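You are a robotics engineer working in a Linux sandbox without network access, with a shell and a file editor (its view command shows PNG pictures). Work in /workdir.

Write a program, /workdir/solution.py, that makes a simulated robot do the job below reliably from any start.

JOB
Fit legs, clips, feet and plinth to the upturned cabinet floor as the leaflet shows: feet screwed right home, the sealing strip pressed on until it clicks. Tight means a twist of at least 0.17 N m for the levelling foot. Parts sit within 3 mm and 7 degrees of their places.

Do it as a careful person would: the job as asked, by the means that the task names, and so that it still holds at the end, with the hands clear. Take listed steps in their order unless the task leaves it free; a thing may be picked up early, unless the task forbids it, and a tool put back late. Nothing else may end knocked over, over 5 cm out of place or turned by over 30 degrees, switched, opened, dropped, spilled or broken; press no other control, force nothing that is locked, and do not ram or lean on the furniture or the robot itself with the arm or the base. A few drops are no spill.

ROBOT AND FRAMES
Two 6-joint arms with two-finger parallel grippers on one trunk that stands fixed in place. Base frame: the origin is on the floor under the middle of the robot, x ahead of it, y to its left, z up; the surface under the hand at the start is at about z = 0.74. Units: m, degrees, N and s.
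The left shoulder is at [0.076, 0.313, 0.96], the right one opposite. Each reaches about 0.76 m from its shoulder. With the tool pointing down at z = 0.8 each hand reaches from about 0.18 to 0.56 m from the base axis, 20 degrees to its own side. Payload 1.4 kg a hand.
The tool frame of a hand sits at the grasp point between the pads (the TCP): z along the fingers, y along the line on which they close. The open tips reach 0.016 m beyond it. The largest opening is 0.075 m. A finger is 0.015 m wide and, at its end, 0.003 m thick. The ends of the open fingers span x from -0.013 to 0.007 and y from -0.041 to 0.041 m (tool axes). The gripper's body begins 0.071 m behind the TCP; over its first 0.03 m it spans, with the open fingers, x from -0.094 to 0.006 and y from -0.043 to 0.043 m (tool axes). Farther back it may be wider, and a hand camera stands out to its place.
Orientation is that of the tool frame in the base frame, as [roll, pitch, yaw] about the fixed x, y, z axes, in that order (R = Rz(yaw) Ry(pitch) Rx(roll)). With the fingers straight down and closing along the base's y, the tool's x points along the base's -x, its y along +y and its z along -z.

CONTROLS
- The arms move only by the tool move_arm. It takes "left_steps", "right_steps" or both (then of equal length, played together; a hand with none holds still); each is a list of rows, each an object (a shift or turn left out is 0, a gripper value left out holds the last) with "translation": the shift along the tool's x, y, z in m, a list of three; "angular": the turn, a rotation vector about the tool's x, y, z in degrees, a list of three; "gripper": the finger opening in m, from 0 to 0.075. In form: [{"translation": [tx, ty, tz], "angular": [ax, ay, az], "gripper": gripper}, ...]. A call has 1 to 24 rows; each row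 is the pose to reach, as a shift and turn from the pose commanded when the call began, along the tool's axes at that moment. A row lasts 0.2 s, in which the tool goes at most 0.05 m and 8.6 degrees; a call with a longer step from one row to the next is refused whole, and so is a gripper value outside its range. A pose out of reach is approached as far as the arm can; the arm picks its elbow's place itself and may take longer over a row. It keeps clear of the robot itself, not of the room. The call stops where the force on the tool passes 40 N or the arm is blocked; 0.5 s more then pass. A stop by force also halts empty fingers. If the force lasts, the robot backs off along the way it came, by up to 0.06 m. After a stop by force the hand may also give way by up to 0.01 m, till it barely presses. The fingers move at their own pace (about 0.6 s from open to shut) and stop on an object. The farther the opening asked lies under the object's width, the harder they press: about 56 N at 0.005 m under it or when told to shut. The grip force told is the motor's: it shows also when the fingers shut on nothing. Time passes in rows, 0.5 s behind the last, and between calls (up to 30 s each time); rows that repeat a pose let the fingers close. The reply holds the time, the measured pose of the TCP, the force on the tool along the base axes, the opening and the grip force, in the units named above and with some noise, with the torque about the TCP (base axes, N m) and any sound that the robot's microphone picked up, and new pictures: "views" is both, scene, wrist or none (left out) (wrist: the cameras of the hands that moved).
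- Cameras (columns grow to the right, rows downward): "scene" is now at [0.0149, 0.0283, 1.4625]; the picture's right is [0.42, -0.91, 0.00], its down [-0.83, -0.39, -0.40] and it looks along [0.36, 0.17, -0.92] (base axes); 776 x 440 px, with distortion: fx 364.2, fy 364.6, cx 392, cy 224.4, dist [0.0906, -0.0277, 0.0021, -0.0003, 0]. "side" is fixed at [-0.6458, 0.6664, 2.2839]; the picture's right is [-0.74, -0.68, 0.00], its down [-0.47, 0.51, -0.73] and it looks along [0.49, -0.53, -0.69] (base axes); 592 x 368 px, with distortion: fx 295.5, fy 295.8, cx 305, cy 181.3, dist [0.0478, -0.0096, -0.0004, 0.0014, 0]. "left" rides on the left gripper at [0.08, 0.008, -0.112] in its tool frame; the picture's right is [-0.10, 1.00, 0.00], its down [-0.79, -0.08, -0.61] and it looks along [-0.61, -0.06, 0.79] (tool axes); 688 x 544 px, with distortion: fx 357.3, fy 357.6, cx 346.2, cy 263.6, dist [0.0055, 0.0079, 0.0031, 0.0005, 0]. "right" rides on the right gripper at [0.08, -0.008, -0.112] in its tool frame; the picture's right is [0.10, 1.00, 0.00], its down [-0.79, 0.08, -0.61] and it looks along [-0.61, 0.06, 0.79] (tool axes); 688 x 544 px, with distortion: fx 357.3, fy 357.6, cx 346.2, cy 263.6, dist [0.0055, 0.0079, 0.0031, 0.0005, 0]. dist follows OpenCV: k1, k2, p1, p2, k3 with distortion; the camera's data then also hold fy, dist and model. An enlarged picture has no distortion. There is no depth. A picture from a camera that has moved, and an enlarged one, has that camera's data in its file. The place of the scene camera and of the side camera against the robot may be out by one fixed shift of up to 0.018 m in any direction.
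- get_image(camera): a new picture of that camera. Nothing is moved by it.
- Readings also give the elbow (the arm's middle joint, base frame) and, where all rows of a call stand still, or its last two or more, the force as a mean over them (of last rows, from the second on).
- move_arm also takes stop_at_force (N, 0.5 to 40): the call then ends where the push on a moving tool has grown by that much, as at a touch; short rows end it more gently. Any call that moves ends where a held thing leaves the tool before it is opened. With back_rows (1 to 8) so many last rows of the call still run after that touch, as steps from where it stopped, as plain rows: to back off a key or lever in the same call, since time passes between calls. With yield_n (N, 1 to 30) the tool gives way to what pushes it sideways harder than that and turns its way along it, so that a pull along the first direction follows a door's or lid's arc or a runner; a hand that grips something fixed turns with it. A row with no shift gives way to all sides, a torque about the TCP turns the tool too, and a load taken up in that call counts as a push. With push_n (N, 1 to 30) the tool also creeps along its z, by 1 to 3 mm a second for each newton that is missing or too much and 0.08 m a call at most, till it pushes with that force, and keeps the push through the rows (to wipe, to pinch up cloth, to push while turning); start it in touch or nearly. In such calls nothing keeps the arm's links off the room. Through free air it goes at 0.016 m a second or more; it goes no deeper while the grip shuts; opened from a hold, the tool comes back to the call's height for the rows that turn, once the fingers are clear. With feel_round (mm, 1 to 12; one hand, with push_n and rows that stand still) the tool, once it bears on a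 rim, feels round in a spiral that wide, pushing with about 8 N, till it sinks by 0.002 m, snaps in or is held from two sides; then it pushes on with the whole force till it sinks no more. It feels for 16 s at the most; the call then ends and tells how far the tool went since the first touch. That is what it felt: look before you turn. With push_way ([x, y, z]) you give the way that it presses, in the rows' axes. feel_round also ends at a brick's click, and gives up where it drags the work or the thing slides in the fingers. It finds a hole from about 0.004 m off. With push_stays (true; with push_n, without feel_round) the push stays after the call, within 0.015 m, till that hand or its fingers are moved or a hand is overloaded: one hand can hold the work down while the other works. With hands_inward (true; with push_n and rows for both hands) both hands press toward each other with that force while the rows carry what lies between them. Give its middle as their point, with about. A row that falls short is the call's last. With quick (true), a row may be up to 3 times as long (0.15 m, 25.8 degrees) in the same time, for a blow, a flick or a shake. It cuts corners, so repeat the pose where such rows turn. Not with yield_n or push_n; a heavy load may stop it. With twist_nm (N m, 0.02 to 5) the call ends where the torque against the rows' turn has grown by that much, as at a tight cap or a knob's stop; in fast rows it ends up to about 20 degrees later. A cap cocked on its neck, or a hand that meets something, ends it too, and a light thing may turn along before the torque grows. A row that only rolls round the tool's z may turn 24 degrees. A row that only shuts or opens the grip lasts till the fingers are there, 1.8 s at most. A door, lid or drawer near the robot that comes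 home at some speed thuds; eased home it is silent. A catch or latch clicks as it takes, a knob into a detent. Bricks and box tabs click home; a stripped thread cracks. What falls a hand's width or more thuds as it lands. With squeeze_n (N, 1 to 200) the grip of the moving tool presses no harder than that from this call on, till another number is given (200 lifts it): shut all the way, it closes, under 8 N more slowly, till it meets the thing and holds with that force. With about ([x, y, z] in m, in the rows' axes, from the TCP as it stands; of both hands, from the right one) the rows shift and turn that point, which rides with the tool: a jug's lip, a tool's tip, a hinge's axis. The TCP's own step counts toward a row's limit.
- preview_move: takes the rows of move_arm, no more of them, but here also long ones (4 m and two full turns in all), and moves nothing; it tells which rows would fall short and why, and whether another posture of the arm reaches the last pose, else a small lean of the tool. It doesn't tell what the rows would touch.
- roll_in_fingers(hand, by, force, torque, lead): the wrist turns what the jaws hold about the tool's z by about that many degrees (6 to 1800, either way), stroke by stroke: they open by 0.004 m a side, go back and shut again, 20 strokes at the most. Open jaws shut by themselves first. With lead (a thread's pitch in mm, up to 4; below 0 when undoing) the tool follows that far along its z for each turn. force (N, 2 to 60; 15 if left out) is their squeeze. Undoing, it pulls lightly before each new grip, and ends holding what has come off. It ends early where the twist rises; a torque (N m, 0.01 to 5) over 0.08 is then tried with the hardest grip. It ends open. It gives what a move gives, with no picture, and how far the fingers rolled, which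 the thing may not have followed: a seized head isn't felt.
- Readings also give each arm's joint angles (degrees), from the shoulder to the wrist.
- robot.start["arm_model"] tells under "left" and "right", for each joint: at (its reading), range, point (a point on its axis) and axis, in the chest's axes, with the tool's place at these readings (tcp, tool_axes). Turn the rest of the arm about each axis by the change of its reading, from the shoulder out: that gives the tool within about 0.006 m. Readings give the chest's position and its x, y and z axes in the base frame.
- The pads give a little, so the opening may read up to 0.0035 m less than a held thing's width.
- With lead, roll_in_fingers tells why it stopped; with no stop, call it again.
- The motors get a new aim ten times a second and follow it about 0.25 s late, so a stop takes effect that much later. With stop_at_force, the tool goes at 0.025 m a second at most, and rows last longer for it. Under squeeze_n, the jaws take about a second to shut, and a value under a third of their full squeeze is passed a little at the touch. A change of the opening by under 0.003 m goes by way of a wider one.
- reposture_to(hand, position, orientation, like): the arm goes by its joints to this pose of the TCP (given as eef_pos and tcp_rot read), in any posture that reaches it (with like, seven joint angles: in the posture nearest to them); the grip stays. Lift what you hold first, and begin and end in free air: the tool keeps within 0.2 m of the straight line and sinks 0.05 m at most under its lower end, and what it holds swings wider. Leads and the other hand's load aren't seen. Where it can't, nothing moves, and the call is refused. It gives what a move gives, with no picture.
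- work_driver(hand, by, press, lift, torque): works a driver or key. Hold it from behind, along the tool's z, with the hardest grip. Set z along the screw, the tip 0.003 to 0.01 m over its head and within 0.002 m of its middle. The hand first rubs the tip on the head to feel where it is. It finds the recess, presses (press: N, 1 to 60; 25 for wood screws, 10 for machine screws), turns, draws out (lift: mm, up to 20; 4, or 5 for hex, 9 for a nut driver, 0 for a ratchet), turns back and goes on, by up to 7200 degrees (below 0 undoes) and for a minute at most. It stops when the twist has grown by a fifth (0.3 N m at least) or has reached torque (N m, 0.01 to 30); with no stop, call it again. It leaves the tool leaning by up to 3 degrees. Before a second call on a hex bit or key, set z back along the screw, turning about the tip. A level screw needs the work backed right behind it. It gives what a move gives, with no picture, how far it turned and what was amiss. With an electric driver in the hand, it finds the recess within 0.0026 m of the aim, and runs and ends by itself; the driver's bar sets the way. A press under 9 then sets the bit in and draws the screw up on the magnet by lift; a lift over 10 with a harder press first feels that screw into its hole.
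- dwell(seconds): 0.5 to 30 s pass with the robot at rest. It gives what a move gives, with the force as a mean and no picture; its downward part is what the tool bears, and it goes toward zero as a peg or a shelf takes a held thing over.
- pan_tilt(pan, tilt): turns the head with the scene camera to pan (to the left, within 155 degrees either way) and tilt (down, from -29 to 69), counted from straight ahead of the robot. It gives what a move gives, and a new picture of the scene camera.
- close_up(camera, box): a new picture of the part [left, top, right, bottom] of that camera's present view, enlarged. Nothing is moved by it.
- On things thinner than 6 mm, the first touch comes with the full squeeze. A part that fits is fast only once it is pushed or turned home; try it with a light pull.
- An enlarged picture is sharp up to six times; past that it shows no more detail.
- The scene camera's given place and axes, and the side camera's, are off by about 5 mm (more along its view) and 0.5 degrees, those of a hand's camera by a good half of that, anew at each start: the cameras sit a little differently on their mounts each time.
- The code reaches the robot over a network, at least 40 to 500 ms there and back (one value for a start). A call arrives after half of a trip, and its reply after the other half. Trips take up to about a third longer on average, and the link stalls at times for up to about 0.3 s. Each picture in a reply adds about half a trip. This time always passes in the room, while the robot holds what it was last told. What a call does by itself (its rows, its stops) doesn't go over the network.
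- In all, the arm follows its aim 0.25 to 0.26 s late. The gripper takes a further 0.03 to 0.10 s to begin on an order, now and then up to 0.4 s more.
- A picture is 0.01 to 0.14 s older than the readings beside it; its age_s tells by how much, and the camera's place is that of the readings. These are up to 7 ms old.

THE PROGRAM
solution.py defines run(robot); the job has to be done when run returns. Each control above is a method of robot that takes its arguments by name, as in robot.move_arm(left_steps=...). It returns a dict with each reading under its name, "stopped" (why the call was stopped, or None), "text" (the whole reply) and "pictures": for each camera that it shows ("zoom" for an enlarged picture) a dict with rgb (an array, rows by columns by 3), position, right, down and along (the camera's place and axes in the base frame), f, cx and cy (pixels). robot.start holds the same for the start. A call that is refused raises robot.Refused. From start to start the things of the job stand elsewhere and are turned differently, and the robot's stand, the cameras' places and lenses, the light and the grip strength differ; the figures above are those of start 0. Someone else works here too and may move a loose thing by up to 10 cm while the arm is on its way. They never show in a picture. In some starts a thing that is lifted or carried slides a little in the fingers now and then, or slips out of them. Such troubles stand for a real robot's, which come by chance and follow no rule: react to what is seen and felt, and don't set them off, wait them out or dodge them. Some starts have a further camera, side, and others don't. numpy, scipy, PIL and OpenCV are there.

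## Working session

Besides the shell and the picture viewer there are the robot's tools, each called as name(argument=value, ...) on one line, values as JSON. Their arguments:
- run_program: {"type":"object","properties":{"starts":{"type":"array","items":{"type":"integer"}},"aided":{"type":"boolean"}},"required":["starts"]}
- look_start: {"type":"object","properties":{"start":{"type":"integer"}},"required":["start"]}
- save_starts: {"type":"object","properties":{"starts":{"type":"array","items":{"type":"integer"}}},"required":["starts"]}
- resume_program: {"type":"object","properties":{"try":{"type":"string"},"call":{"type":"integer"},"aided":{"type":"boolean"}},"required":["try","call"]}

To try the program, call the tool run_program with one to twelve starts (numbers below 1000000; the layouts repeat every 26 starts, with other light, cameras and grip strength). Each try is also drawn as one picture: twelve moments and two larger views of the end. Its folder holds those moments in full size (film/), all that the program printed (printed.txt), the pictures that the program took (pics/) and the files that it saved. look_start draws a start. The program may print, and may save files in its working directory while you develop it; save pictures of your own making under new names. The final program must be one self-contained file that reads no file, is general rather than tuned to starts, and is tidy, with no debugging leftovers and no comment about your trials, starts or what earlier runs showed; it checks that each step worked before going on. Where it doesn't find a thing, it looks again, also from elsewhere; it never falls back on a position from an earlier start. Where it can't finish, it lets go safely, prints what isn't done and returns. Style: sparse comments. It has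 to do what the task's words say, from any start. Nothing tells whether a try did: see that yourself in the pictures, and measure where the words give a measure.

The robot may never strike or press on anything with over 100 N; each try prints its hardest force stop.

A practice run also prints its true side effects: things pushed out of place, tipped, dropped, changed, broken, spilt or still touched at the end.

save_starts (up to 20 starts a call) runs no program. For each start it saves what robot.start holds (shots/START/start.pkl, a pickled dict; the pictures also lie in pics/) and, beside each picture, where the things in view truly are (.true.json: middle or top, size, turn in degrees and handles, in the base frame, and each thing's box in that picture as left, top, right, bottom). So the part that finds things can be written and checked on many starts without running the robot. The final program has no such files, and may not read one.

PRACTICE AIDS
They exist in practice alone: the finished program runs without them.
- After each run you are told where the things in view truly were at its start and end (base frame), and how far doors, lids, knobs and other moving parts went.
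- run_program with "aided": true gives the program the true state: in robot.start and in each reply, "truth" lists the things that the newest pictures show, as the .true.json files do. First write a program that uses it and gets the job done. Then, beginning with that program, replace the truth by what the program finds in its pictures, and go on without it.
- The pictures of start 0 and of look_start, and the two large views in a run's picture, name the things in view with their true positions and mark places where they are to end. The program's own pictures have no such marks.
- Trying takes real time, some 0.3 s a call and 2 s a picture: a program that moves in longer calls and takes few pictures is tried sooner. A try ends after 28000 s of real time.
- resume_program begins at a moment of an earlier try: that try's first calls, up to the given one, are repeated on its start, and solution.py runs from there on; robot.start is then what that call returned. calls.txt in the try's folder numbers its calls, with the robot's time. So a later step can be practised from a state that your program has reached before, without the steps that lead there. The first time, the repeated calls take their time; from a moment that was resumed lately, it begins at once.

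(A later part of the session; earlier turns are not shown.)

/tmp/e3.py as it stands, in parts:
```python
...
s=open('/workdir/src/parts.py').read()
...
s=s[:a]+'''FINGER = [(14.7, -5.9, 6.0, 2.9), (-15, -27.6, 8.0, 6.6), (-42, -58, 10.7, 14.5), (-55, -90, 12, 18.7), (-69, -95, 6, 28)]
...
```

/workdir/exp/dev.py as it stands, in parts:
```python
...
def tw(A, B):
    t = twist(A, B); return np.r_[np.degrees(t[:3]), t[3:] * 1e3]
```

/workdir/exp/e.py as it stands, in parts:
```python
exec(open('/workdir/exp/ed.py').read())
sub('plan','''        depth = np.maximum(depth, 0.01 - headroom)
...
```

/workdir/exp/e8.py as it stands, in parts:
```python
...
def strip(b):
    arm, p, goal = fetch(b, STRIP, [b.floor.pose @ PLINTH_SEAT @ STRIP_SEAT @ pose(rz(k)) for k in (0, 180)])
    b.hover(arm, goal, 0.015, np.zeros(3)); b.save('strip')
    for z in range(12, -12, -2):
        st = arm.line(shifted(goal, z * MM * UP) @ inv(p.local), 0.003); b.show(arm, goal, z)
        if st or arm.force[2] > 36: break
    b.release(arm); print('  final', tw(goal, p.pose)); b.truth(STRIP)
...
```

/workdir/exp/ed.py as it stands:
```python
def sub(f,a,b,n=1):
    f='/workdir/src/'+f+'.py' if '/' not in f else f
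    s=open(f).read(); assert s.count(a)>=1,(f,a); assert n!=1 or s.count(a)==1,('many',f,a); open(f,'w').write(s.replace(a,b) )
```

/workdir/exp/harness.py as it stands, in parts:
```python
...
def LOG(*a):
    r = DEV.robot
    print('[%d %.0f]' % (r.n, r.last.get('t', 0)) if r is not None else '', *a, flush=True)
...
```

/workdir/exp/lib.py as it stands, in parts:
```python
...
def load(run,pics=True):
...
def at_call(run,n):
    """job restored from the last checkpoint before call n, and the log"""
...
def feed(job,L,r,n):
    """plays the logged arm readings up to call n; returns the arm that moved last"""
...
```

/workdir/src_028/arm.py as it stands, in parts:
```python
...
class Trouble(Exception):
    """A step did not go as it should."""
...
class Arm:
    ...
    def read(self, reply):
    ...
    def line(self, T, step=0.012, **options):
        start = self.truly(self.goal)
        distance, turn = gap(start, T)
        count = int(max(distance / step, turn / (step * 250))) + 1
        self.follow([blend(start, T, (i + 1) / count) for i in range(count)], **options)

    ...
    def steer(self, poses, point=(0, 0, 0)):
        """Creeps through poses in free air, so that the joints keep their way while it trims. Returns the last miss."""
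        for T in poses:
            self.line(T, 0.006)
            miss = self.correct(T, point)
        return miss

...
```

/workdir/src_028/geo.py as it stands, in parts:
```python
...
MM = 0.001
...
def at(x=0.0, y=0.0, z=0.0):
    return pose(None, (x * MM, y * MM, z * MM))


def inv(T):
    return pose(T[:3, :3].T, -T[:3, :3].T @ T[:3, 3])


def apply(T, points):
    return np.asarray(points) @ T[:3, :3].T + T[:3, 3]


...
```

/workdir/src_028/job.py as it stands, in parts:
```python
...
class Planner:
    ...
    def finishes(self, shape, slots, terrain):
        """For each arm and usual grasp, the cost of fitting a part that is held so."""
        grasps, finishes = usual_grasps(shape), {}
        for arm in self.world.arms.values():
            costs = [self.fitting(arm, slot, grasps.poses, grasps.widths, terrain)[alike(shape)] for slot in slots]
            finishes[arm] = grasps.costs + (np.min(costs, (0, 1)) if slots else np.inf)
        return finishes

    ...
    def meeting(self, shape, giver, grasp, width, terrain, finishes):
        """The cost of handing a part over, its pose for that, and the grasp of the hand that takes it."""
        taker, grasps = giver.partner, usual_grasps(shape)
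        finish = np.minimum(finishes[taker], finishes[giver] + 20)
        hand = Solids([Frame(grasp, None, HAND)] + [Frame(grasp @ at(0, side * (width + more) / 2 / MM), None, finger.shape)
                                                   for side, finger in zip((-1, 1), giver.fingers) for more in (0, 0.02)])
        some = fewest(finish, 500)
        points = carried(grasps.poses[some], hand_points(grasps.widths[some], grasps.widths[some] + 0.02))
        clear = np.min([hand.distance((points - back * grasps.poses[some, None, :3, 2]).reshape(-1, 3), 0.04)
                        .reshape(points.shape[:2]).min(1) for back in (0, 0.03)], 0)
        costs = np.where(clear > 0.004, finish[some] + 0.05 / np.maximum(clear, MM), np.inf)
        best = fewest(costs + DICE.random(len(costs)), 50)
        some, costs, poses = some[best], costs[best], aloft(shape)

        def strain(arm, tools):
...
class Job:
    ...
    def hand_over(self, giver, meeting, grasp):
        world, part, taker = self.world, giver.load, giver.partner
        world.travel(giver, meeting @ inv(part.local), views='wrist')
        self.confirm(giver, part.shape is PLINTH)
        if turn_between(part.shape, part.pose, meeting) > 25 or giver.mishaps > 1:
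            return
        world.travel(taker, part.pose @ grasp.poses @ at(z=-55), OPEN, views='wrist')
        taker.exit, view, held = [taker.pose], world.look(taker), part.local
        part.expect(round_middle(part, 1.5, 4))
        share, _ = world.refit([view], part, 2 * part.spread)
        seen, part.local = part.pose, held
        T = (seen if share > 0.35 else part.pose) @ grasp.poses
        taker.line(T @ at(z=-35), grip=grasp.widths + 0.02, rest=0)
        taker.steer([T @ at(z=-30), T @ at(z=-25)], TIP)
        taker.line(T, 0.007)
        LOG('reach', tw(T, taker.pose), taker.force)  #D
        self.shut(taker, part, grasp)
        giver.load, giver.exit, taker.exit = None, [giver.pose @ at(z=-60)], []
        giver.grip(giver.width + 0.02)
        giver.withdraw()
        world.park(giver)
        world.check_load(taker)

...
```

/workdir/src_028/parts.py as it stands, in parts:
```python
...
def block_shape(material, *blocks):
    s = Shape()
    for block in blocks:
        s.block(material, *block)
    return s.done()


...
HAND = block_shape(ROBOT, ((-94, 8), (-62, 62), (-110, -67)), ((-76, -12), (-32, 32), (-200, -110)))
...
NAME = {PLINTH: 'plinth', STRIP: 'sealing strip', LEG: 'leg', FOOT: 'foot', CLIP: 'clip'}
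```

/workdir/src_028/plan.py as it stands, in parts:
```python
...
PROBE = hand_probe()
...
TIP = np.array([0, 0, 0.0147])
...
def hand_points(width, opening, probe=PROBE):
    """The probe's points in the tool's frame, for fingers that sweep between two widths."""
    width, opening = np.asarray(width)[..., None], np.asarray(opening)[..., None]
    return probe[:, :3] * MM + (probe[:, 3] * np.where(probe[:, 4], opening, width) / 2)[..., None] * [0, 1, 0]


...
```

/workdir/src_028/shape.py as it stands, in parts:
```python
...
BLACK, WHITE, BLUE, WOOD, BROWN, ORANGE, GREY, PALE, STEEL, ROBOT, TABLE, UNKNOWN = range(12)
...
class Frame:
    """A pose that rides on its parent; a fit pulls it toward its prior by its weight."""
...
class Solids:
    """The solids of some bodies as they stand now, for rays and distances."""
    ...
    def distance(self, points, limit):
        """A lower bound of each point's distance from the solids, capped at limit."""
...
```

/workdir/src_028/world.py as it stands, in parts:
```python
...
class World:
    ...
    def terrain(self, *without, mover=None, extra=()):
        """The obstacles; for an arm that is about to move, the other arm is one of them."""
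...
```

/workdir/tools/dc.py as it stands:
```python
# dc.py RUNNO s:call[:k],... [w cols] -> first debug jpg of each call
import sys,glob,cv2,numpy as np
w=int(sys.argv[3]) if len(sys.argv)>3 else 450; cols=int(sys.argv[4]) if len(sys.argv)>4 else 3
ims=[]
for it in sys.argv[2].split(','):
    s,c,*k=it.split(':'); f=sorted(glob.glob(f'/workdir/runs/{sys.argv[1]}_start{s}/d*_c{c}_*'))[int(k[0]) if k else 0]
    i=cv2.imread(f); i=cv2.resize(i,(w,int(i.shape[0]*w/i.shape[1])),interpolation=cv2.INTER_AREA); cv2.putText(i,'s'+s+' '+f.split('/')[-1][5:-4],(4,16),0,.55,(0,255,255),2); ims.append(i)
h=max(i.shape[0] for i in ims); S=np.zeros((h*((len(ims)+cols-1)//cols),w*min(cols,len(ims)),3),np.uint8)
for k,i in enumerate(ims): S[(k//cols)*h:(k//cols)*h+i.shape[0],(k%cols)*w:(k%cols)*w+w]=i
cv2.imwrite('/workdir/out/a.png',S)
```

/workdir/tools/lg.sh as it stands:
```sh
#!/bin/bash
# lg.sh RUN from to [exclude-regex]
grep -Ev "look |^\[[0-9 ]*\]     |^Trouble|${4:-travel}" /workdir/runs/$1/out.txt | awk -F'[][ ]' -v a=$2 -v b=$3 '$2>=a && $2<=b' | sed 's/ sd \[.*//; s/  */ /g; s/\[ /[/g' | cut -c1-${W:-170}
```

View /workdir/runs/028_start14/film.png

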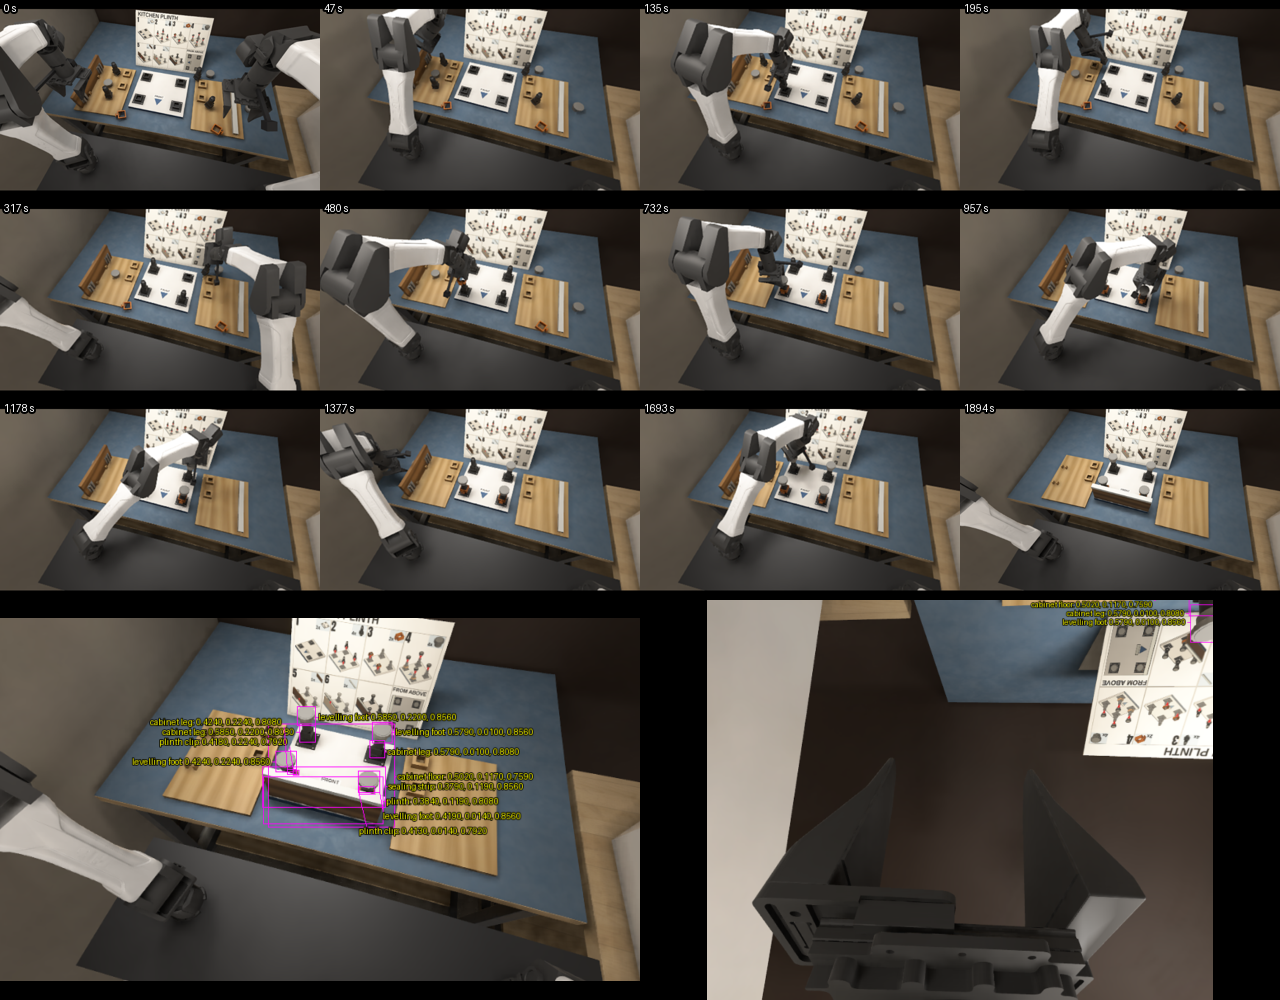

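```bash
cd /workdir && W=175; export W; tools/lg.sh 028_start0 168 200 "look \|travel\|there\|close up" | head -24; echo; tools/lg.sh 028_start9 138 150 "look \|travel\|there\|close up"; echo; tools/lg.sh 028_start22 165 176 "look \|travel\|there\|close up"; echo;  tools/lg.sh 028_start18 80 125 "look \|travel\|there\|close up\|overview"
```

```text
[170 367] refit clip 0.99 74 score 45 [0.64 -0.53 0.38 -0.34 -0.71 -1.85]
[170 367] INSPECT clip [-0.4 -0.82 -1.91] truth: d [0. 1. 3.] tilt 0/1
[170 367] FITTED clip truth: d [-1. 1. 1.] tilt 0/0
[170 367] FETCH clip [0.21 0.09 0.76] left cost 29.9 truth: d [-1. -0. 0.] tilt 26/26
[170 367] travel left [0.24 0.06 0.83] 3 cut 0.0
[171 400] examine clip q 1.82 ev 0.88 moved [0.49 -1.07 0.84] 4 deg truth: d [-1. 1. -0.] tilt 26/22
[171 400] travel left [0.26 0.08 0.82] 2 cut 0.0
[172 406] examine clip q 1.85 ev 0.88 moved [-0.06 -0.38 -0.77] 4 deg truth: d [-1. 2. 0.] tilt 26/26
[172 406] plan left cost 25.0 grasp [-6.86 -5.65 18.52] w 51/65 tilt in part 30 world 18 take 6.3
[173 437] travel left [0.22 0.09 0.82] 2 cut 0.0
[174 441] examine clip q 1.76 ev 0.85 moved [-0.19 0.06 -0.18] 0 deg truth: d [-1. 1. 1.] tilt 26/26
[179 448] at [-0.2 -0.2 0.1 -1.11 -0.13 -0.95] [0.9 0.1 0.1]
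[180 450] shut 58.3 of 51.3 56.3 [-0.2 0.5 1.9]
[180 450] TROUBLE the fingers did not shut on the clip as they should <- advance:2315 fetch:2354 take:2371 shut:2391
[183 454] travel left [0.12 0.58 1. ] 2 cut 0.0
[190 460] overview ['0.83 255', '0.97 70', '1.00 77'] [0.36 0.27 0.74] -88.05801114021426
[190 460] there leg [0.28 0.16 0.81] 0.22 384 1.00 22
[190 460] there foot [0.21 0.01 0.77] -1.00 1195 0.00 34
[190 460] REPORT cpu 157 extent [0.12 -0.36 0.94 0.88] missing {}
[190 460] FETCH clip [0.21 0.08 0.76] left cost 33.3 truth: d [-1. 3. -0.] tilt 24/26
[190 460] travel left [0.24 0.05 0.82] 2 cut 0.0
[192 496] examine clip q 1.89 ev 0.92 moved [-0.35 1.5 -1.6 ] 2 deg truth: d [-1. 1. 1.] tilt 24/24
[192 496] travel left [0.25 0.06 0.82] 1 cut 0.0
[193 500] examine clip q 1.84 ev 0.86 moved [0.46 0.33 0.88] 0 deg truth: d [-1. 1. 0.] tilt 24/24

[140 381] refit leg 0.89 9 score 31 [0.47 0.07 0.14 0.2 -0.21 -0.44]
[140 381] INSPECT leg [-0.26 0.6 -0.44] truth: d [0. 0. 0.] tilt 0/1
[140 381] FITTED leg truth: d [-0. 0. -0.] tilt 0/0
[140 381] FETCH clip [0.31 0.44 0.76] left cost 16.4 truth: d [0. -1. 1.] tilt 0/1
[140 381] travel left [0.29 0.46 0.82] 2 cut 0.0
[141 385] examine clip q 1.85 ev 0.92 moved [-1.4 -0.76 0.02] 2 deg truth: d [2. -1. 1.] tilt 0/1
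[141 385] plan left cost 15.5 grasp [-2.39 -5.65 23.58] w 51/63 tilt in part 20 world 19 take 0.9
[142 388] travel left [0.31 0.44 0.82] 1 cut 0.0
[143 390] examine clip q 1.80 ev 0.90 moved [-0.03 -0.13 -0.02] 1 deg truth: d [2. -1. 1.] tilt 0/1
[143 390] plan left cost 15.7 grasp [0. -5.65 21. ] w 51/63 tilt in part 0 world 1 take 0.8
[148 400] at [0.17 0.13 -0.37 0.23 0.13 -0.02] [-0.2 0.1 1.2]
[149 402] shut 0.0 of 51.3 40.7 [0.3 -0.5 0.3]
[149 402] TROUBLE the fingers did not shut on the clip as they should <- advance:2315 fetch:2354 take:2371 shut:2391

[165 355] refit clip 0.95 75 score 36 [-0.37 -0.41 -0.7 -0.36 0.25 -1.25]
[165 355] INSPECT clip [-0.5 0.31 -1.22] truth: d [-1. -1. 2.] tilt 0/1
[165 355] FITTED clip truth: d [-1. -1. 1.] tilt 0/0
[165 355] FETCH clip [0.38 -0.1 0.76] left cost 24.0 truth: d [2. -1. 0.] tilt 0/1
[165 355] travel left [0.39 -0.07 0.83] 4 cut 0.0
[166 363] examine clip q 1.76 ev 0.92 moved [1. -0.49 -0.44] 1 deg truth: d [1. -1. 1.] tilt 0/1
[166 363] plan left cost 24.0 grasp [0. 1.22 18.89] w 40/52 tilt in part 10 world 9 take 4.6
[167 368] travel left [0.38 -0.1 0.82] 1 cut 0.0
[168 373] examine clip q 1.68 ev 0.93 moved [-1.08 -0.68 2.67] 1 deg truth: d [2. 0. -2.] tilt 0/0
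[174 382] at [-0.17 -0.24 0.15 -0.45 1.07 -0.5 ] [0.6 0.7 1.2]
[175 383] shut 0.0 of 40.0 42.6 [-1.1 0.9 -0.5]
[175 383] TROUBLE the fingers did not shut on the clip as they should <- advance:2315 fetch:2354 take:2371 shut:2391

[84 230] at [0.07 0.13 0.26 0.89 -0.15 1.22] [-0.3 -1.5 -0.2]
[85 231] shut 35.5 of 36.4 50.0 [0.4 -0.1 1.6]
[86 234] refit leg 0.89 47 score 32 [1.6 -0.73 -10.47 -0.93 1.44 1.17]
[86 234] DELIVER leg right [('insert', inf), ('insert', inf), ('hand_over', 13.7), ('set_down', 70.6)]
[86 234] travel right [0.44 -0.01 1.02] 1 cut 0.0
[87 239] refit leg 0.87 52 score 42 [-0.01 -0.11 -0.31 0.13 -0.07 0.29]
[87 239] travel left [0.35 0.02 1.03] 2 cut 0.0
[89 247] refit leg 0.76 54 score 34 [-0.56 0.92 0.05 1.45 -1.36 0.82]
[93 253] reach [0.54 1.09 0.73 4.17 -2.49 -3.86] [-18.6 16. -0.2]
[94 259] shut 10.2 of 27.8 50.2 [-17.8 11. -1.4]
[94 259] TROUBLE the fingers did not shut on the leg as they should <- advance:2309 deliver:2469 hand_over:2526 shut:2391
[97 263] travel left [0.12 0.58 1. ] 2 cut 0.0
[99 272] DELIVER leg right [('insert', inf), ('insert', inf), ('hand_over', 14.5), ('set_down', 74.3)]
[99 272] travel right [0.44 -0.01 1.01] 1 cut 0.0
[100 275] refit leg 0.89 46 score 34 [-0.05 -0.29 -1.1 0.61 -0.09 0.21]
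[100 275] travel left [0.37 0.02 1.06] 2 cut 0.0
[102 283] refit leg 0.88 51 score 36 [0.37 0.61 0.21 -1.56 0.04 -1.49]
[106 288] reach [1.02 1.49 1.16 7.1 -0.63 -5.15] [-16.9 18.1 9.9]
[107 294] shut 9.9 of 27.8 49.5 [-16.3 15.5 8.3]
[107 294] TROUBLE the fingers did not shut on the leg as they should <- advance:2309 deliver:2469 hand_over:2526 shut:2391
[110 299] travel left [0.12 0.58 1. ] 2 cut 0.0
[112 306] DELIVER leg right [('set_down', 77.7)]
[112 306] travel right [0.34 -0.09 0.82] 2 cut 0.0
[114 315] refit leg 0.78 46 score 48 [-0.05 -0.13 -1.54 0.34 -0.16 0.21]
[119 324] travel right [0.29 -0.34 1.19] 1 cut 0.0
[125 329] overview ['0.89 222', '0.86 105', '0.87 124'] [0.49 0.23 0.74] -91.93378310510504
[125 329] REPORT cpu 88 extent [0.25 -0.41 1.07 0.83] missing {}
[125 329] FETCH leg [0.34 -0.11 0.77] right cost 11.9 truth: d [-1. -1. 0.] tilt 94/94
[125 329] travel right [0.36 -0.12 0.85] 1 cut 0.0
```

```bash
cd /workdir && ls runs/028_start18/d*_c8[6-9]_* runs/028_start18/d*_c10[0-2]_*; python3 tools/dc.py 028 18:87,18:89,18:100,18:102 620 2; cat > /tmp/q.py <<'E'
exec(open('/workdir/exp/lib.py').read())
L=load('028_start18',False)
for n in range(88,97): e=L[n]; print(n,e['call'],[(k,len(v)) for k,v in e['kw'].items() if 'steps' in k],e['left_ft_force'],e['right_ft_force'],e['left_width'],e['right_width'],np.round(e['left_eef_pos'],3),np.round(e['right_eef_pos'],3))
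E
python3 /tmp/q.py
```

```text
runs/028_start18/d015_c86_refit.jpg
runs/028_start18/d016_c87_refit.jpg
runs/028_start18/d017_c89_refit.jpg
runs/028_start18/d018_c100_refit.jpg
runs/028_start18/d019_c102_refit.jpg
88 move_arm [('left_steps', 24)] [1.2, -1.7, 0.9] [1.0, 0.2, -0.7] 0.0749 0.0355 [0.35 0.09 1.1 ] [ 0.45 -0.01  1.02]
89 move_arm [('left_steps', 7)] [0.3, 0.7, 0.5] [-0.1, 0.1, -0.8] 0.0749 0.0355 [0.35 0.02 1.04] [ 0.45 -0.01  1.02]
90 move_arm [('left_steps', 2)] [0.0, 0.8, 0.0] [0.5, 0.3, -0.1] 0.048 0.0355 [0.37 0.01 1.03] [ 0.45 -0.01  1.02]
91 move_arm [('left_steps', 2)] [-2.6, 1.1, 0.4] [1.6, 1.1, -0.6] 0.048 0.0355 [0.38 0.01 1.03] [ 0.45 -0.01  1.02]
92 move_arm [('left_steps', 2)] [-4.2, 2.9, -0.2] [2.9, -1.2, 0.2] 0.048 0.0355 [0.38 0.01 1.03] [ 0.45 -0.01  1.02]
93 move_arm [('left_steps', 5)] [-18.6, 16.0, -0.2] [16.9, -14.8, -1.6] 0.0477 0.0355 [0.4  0.01 1.03] [ 0.47 -0.02  1.03]
94 move_arm [('left_steps', 2)] [-17.8, 11.0, -1.4] [17.6, -12.5, 1.7] 0.0102 0.0355 [0.4  0.01 1.02] [ 0.47 -0.02  1.04]
95 move_arm [('left_steps', 2)] [-17.9, 12.4, -1.8] [17.8, -11.3, 0.4] 0.0253 0.0355 [0.4  0.01 1.02] [ 0.47 -0.02  1.03]
96 move_arm [('left_steps', 8)] [0.7, -0.5, 0.1] [0.3, 0.4, -0.4] 0.0253 0.0352 [0.36 0.01 1.04] [ 0.45 -0.    1.03]
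```

View /workdir/out/a.png

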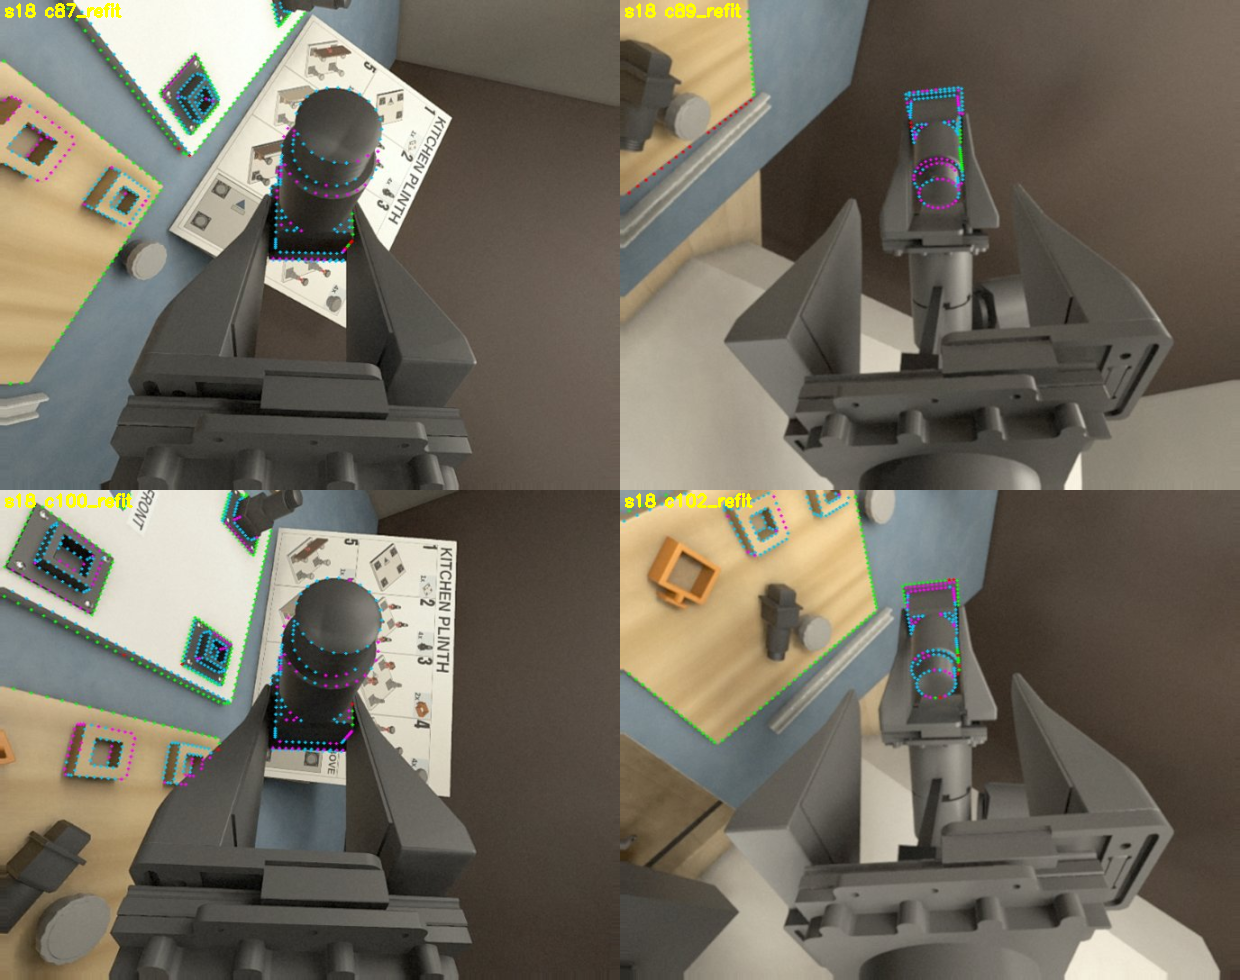

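```bash
cd /workdir && grep -n "HAND\|FINGER\b" src/parts.py; sed -n '/^FINGER/,/^LEAFLET/p' src/parts.py; cat > /tmp/q.py <<'E'
exec(open('/workdir/exp/lib.py').read())
np.set_printoptions(precision=0,suppress=True,linewidth=200)
job,L,r=at_call('028_start18',87); w=job.world
for n in (90,91,92,93):
    feed(job,L,r,n); G,T=w.arms['right'],w.arms['left']; rel=inv(G.pose)@T.pose
    print(n,'taker tcp in giver',rel[:3,3]*1e3,'z',rel[:3,2]*100,'x',rel[:3,0]*100,'| giver in taker',inv(rel)[:3,3]*1e3)
    for a,b in ((T,G),(G,T)):
        pts=apply(a.pose,hand_points(a.width,a.width)); d=Solids([b.tool]+b.fingers).distance(pts,0.1); i=np.argsort(d)[:3]
        print('   ',a.hand,[(round(d[k]*1e3),PROBE[k][:3].round().tolist(),(apply(inv(b.pose),pts[k])*1e3).round().tolist()) for k in i])
E
python3 /tmp/q.py
```

```text
96:FINGER = [(14.7, -5.9, 6.0, 2.9), (-15, -27.6, 8.0, 6.6), (-42, -58, 10.7, 14.5), (-55, -90, 12, 18.7), (-69, -95, 6, 28)]
101:    cuts = [[(a, 0, z), (b, 0, z), (b, side * thick, z), (a + 3, side * thick, z)] for z, a, b, thick in FINGER]
117:HAND = block_shape(ROBOT, ((-94, 8), (-62, 62), (-110, -67)), ((-76, -12), (-32, 32), (-200, -110)))
FINGER = [(14.7, -5.9, 6.0, 2.9), (-15, -27.6, 8.0, 6.6), (-42, -58, 10.7, 14.5), (-55, -90, 12, 18.7), (-69, -95, 6, 28)]


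def finger_shape(side):
    s = Shape()
    cuts = [[(a, 0, z), (b, 0, z), (b, side * thick, z), (a + 3, side * thick, z)] for z, a, b, thick in FINGER]
    for near, far in zip(cuts, cuts[1:]):
        s.solid(ROBOT, near + far)
    return s.done()


def block_shape(material, *blocks):
    s = Shape()
    for block in blocks:
        s.block(material, *block)
    return s.done()


FLOOR, LEG, CLIP, FOOT, PLINTH, STRIP = (floor_shape(), leg_shape(), clip_shape(), foot_shape(),
                                         plinth_shape(), strip_shape())
LEAFLET, LEAFLET_STAND = leaflet_shape(WHITE), leaflet_shape(UNKNOWN)
90 taker tcp in giver [ 73.  -1. -24.] z [-94.  -1.  35.] x [35. -5. 94.] | giver in taker [-3.  1. 77.]
    left [(30, [-6.0, 0.0, 15.0], [57.0, -24.0, -26.0]), (30, [-6.0, -3.0, 15.0], [57.0, -27.0, -26.0]), (32, [-6.0, 0.0, 15.0], [58.0, 24.0, -23.0])]
    right [(-1, [98.0, -22.0, -130.0], [-90.0, -27.0, -60.0]), (-1, [98.0, -22.0, -96.0], [-58.0, -25.0, -48.0]), (5, [98.0, 22.0, -96.0], [-60.0, 19.0, -48.0])]
91 taker tcp in giver [ 69.   0. -23.] z [-94.  -1.  34.] x [34. -6. 94.] | giver in taker [-2.  0. 72.]
    left [(30, [-6.0, -3.0, 15.0], [53.0, -26.0, -25.0]), (30, [-6.0, 0.0, 15.0], [53.0, -24.0, -25.0]), (32, [-6.0, 4.0, 7.0], [60.0, 28.0, -24.0])]
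    right [(-4, [98.0, -22.0, -130.0], [-89.0, -28.0, -64.0]), (-2, [98.0, -22.0, -96.0], [-57.0, -26.0, -52.0]), (3, [98.0, 22.0, -130.0], [-91.0, 16.0, -64.0])]
92 taker tcp in giver [ 65.   1. -23.] z [-94.  -1.  34.] x [34. -6. 94.] | giver in taker [-0.  0. 69.]
    left [(29, [-12.0, 4.0, 7.0], [55.0, 29.0, -30.0]), (29, [-12.0, 0.0, 7.0], [54.0, 25.0, -30.0]), (29, [-6.0, 0.0, 7.0], [56.0, -23.0, -27.0])]
    right [(-2, [98.0, -22.0, -130.0], [-88.0, -28.0, -67.0]), (-1, [98.0, -22.0, -96.0], [-56.0, -26.0, -56.0]), (-1, [98.0, 22.0, -130.0], [-91.0, 16.0, -68.0])]
93 taker tcp in giver [ 45.  -2. -12.] z [-93.  -1.  35.] x [35. -5. 93.] | giver in taker [-5.  2. 46.]
    left [(21, [-6.0, -3.0, 15.0], [29.0, -28.0, -13.0]), (21, [-6.0, 0.0, 15.0], [29.0, -25.0, -13.0]), (21, [-6.0, 0.0, 15.0], [29.0, 22.0, -11.0])]
    right [(-13, [98.0, 22.0, -96.0], [-61.0, 20.0, -80.0]), (-13, [98.0, 0.0, -96.0], [-60.0, -2.0, -80.0]), (-12, [98.0, -22.0, -96.0], [-59.0, -24.0, -79.0])]
```

```bash
cd /workdir && python3 - <<'E'
exec(open('/workdir/exp/ed.py').read())
sub('parts',"HAND = block_shape(ROBOT, ((-94, 8), (-62, 62), (-110, -67)), ((-76, -12), (-32, 32), (-200, -110)))\n","HAND = block_shape(ROBOT, ((-94, 8), (-62, 62), (-110, -67)), ((-76, -12), (-32, 32), (-200, -110)))\nHAND_CAMERA = block_shape(ROBOT, ((56, 106), (-30, 30), (-138, -88)), ((0, 56), (-12, 12), (-135, -105)))\n")
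sub('job',"""        hand = Solids([Frame(grasp, None, HAND)] + [Frame(grasp @ at(0, side * (width + more) / 2 / MM), None, finger.shape)
                                                   for side, finger in zip((-1, 1), giver.fingers) for more in (0, 0.02)])
""","""        hand = Solids([Frame(grasp, None, HAND), Frame(grasp, None, HAND_CAMERA)]
                      + [Frame(grasp @ at(0, side * (width + more) / 2 / MM), None, finger.shape)
                         for side, finger in zip((-1, 1), giver.fingers) for more in (0, 0.02)])
""")
sub('job',"""        taker.steer([T @ at(z=-30), T @ at(z=-25)], TIP)
        taker.line(T, 0.007)
        LOG('reach', tw(T, taker.pose), taker.force)  #D
""","""        free = taker.force
        taker.steer([T @ at(z=-30), T @ at(z=-25)], TIP)
        taker.line(T, 0.007)
        LOG('reach', tw(T, taker.pose), taker.force)  #D
        if np.linalg.norm(taker.force - free) > 14:
            raise Trouble('the hands are in each other\\'s way')
""")
E
sed -i "s/raise Trouble('the hands are in each other\\\\'s way')/raise Trouble('the hands touch each other')/" src/job.py; grep -n "hands touch" src/job.py
grep -ah "reach \[" runs/02[5-8]_*/out.txt | sed 's/.*\] \[/[/' | python3 -c "
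import sys,numpy as np
v=[np.linalg.norm([float(x) for x in l.strip()[1:-1].split()]) for l in sys.stdin]; print(np.sort(np.round(v,1)))"
cat > /tmp/q.py <<'E'
exec(open('/workdir/exp/lib.py').read())
np.set_printoptions(precision=1,suppress=True,linewidth=200)
import re
for f in sorted(glob.glob('/workdir/runs/02[78]_*/out.txt')):
    run=f.split('/')[3]
    for l in open(f):
        if 'DELIVER' in l and "'hand_over'" in l:
            o=dict(eval(l[l.index('[('):].replace('inf','1e9')))
            if min(o,key=o.get)!='hand_over': continue
            n=int(l[1:].split()[0])
            job,L,r=at_call(run,n); w=job.world; arm=w.laden
            if arm is None: continue
            shape=arm.load.shape; slots=[s for s in job.to_do if s.shape is shape]; ter=w.terrain()
            fin=job.planner.finishes(shape,slots,ter)
            print(run,n,NAME[shape],'was %.1f'%o['hand_over'],'now %.1f'%job.planner.meeting(shape,arm,arm.grasp,arm.width,ter,fin)[0],flush=True)
E
timeout 500 python3 /tmp/q.py
```

```text
525:            raise Trouble('the hands touch each other')
[ 0.4  0.6  0.7  0.7  0.8  0.8  0.9  1.   1.   1.1  1.1  1.1  1.1  1.2
  1.3  1.3  1.3  1.4  1.4  1.4  1.4  1.4  1.4  1.5  1.5  1.5  1.5  1.5
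  1.6  1.6  1.6  1.6  1.6  1.6  1.7  1.7  1.7  1.7  1.8  1.8  1.8  1.8
  1.8  1.9  1.9  1.9  2.   2.   2.   2.1  2.2  2.2  2.3  2.6  2.6  2.8
 24.5 26.7]
027_start1 60 leg was 21.5 now 21.3
027_start1 111 leg was 9.8 now 10.3
027_start1 150 leg was 31.0 now 30.9
027_start12 168 clip was 26.7 now 29.1
027_start12 658 foot was 22.0 now 21.9
027_start15 114 leg was 13.1 now 13.2
027_start15 746 plinth was 33.0 now 32.2
027_start15 821 sealing strip was 23.7 now 23.1
027_start23 97 leg was 14.0 now 14.3
027_start23 137 leg was 17.4 now 17.3
027_start25 111 leg was 21.1 now 21.4
027_start25 726 plinth was 34.8 now 33.2
027_start3 90 leg was 15.6 now 15.7
027_start3 129 leg was 10.2 now 10.1
027_start4 147 leg was 14.3 now 14.2
027_start5 628 plinth was 34.5 now 33.9
028_start0 115 leg was 16.2 now 16.2
028_start10 113 leg was 13.4 now 13.3
028_start17 634 sealing strip was 16.0 now 42.0
028_start18 86 leg was 13.7 now 15.7
028_start18 99 leg was 14.5 now 15.3
028_start18 162 leg was 13.5 now 13.4
028_start18 746 sealing strip was 14.9 now 15.6
028_start2 87 leg was 14.7 now 14.6
028_start2 130 leg was 20.7 now 20.6
028_start2 614 plinth was 29.5 now 29.5
028_start25 124 leg was 19.4 now 19.6
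028_start25 734 plinth was 35.1 now 35.7
028_start6 626 plinth was 29.7 now 29.7
028_start6 689 plinth was 18.6 now 24.8
028_start7 530 foot was 20.8 now 20.8
028_start8 113 leg was 33.1 now 33.3
```

```bash
cd /workdir && cat > /tmp/q.py <<'E'
exec(open('/workdir/exp/lib.py').read())
np.set_printoptions(precision=1,suppress=True,linewidth=200)
for run,n in (('028_start17',634),('028_start6',689),('027_start12',168),('028_start18',86)):
    job,L,r=at_call(run,n); w=job.world; arm=w.laden
    shape=arm.load.shape; slots=[s for s in job.to_do if s.shape is shape]; ter=w.terrain()
    fin=job.planner.finishes(shape,slots,ter)
    for name,blk in (('none',[((0,1),(0,1),(-100,-99))]),('tight',[((60,102),(-26,26),(-134,-92))]),('wide',[((56, 106), (-30, 30), (-138, -88)), ((0, 56), (-12, 12), (-135, -105))])):
        HAND_CAMERA=block_shape(ROBOT,*blk)
        res=[job.planner.meeting(shape,arm,arm.grasp,arm.width,ter,fin) for _ in range(4)]
        print(run,NAME[shape],name,[round(float(c[0]),1) for c in res],(inv(arm.grasp)@res[0][2].poses)[:3,2:].T*[[1],[1e3]] if res[0][2] else None)
E
timeout 500 python3 /tmp/q.py
```

```text
028_start17 sealing strip none [inf, 15.0, inf, 13.8] None
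028_start17 sealing strip tight [41.8, 41.7, 41.8, 41.8] [[ -0.7   0.    0.7]
 [156.4  -0.    0.6]]
028_start17 sealing strip wide [42.0, 42.1, 42.1, 42.1] [[ -0.7   0.    0.7]
 [156.4  -0.    0.6]]
028_start6 plinth none [16.3, 21.2, 16.9, 14.2] [[ 0.3  0.  -1. ]
 [ 5.   0.  79.3]]
028_start6 plinth tight [18.6, 14.5, 13.6, 14.1] [[ 0.3  0.  -1. ]
 [50.   0.  79.3]]
028_start6 plinth wide [15.8, 13.1, 16.9, 16.1] [[ 0.3  0.  -1. ]
 [50.   0.  79.3]]
027_start12 clip none [27.3, 31.5, 27.2, 32.2] [[-0.5  0.7 -0.4]
 [ 2.4 -4.9 37. ]]
027_start12 clip tight [32.1, 28.5, 32.5, 27.3] [[-0.4 -0.  -0.9]
 [ 4.8  0.6 36.1]]
027_start12 clip wide [27.4, 27.0, 31.5, 30.4] [[-0.5  0.7 -0.4]
 [ 0.  -5.  35.2]]
028_start18 leg none [14.1, 14.1, 14.2, 14.3] [[ -0.9  -0.    0.4]
 [ 38.1   0.9 -15.2]]
028_start18 leg tight [15.8, 15.8, 15.8, 15.4] [[ -1.   -0.1   0.1]
 [ 38.5   1.8 -13.2]]
028_start18 leg wide [16.0, 15.6, 16.1, 15.9] [[ -1.   -0.1   0.1]
 [ 38.5   1.8 -13.2]]
```

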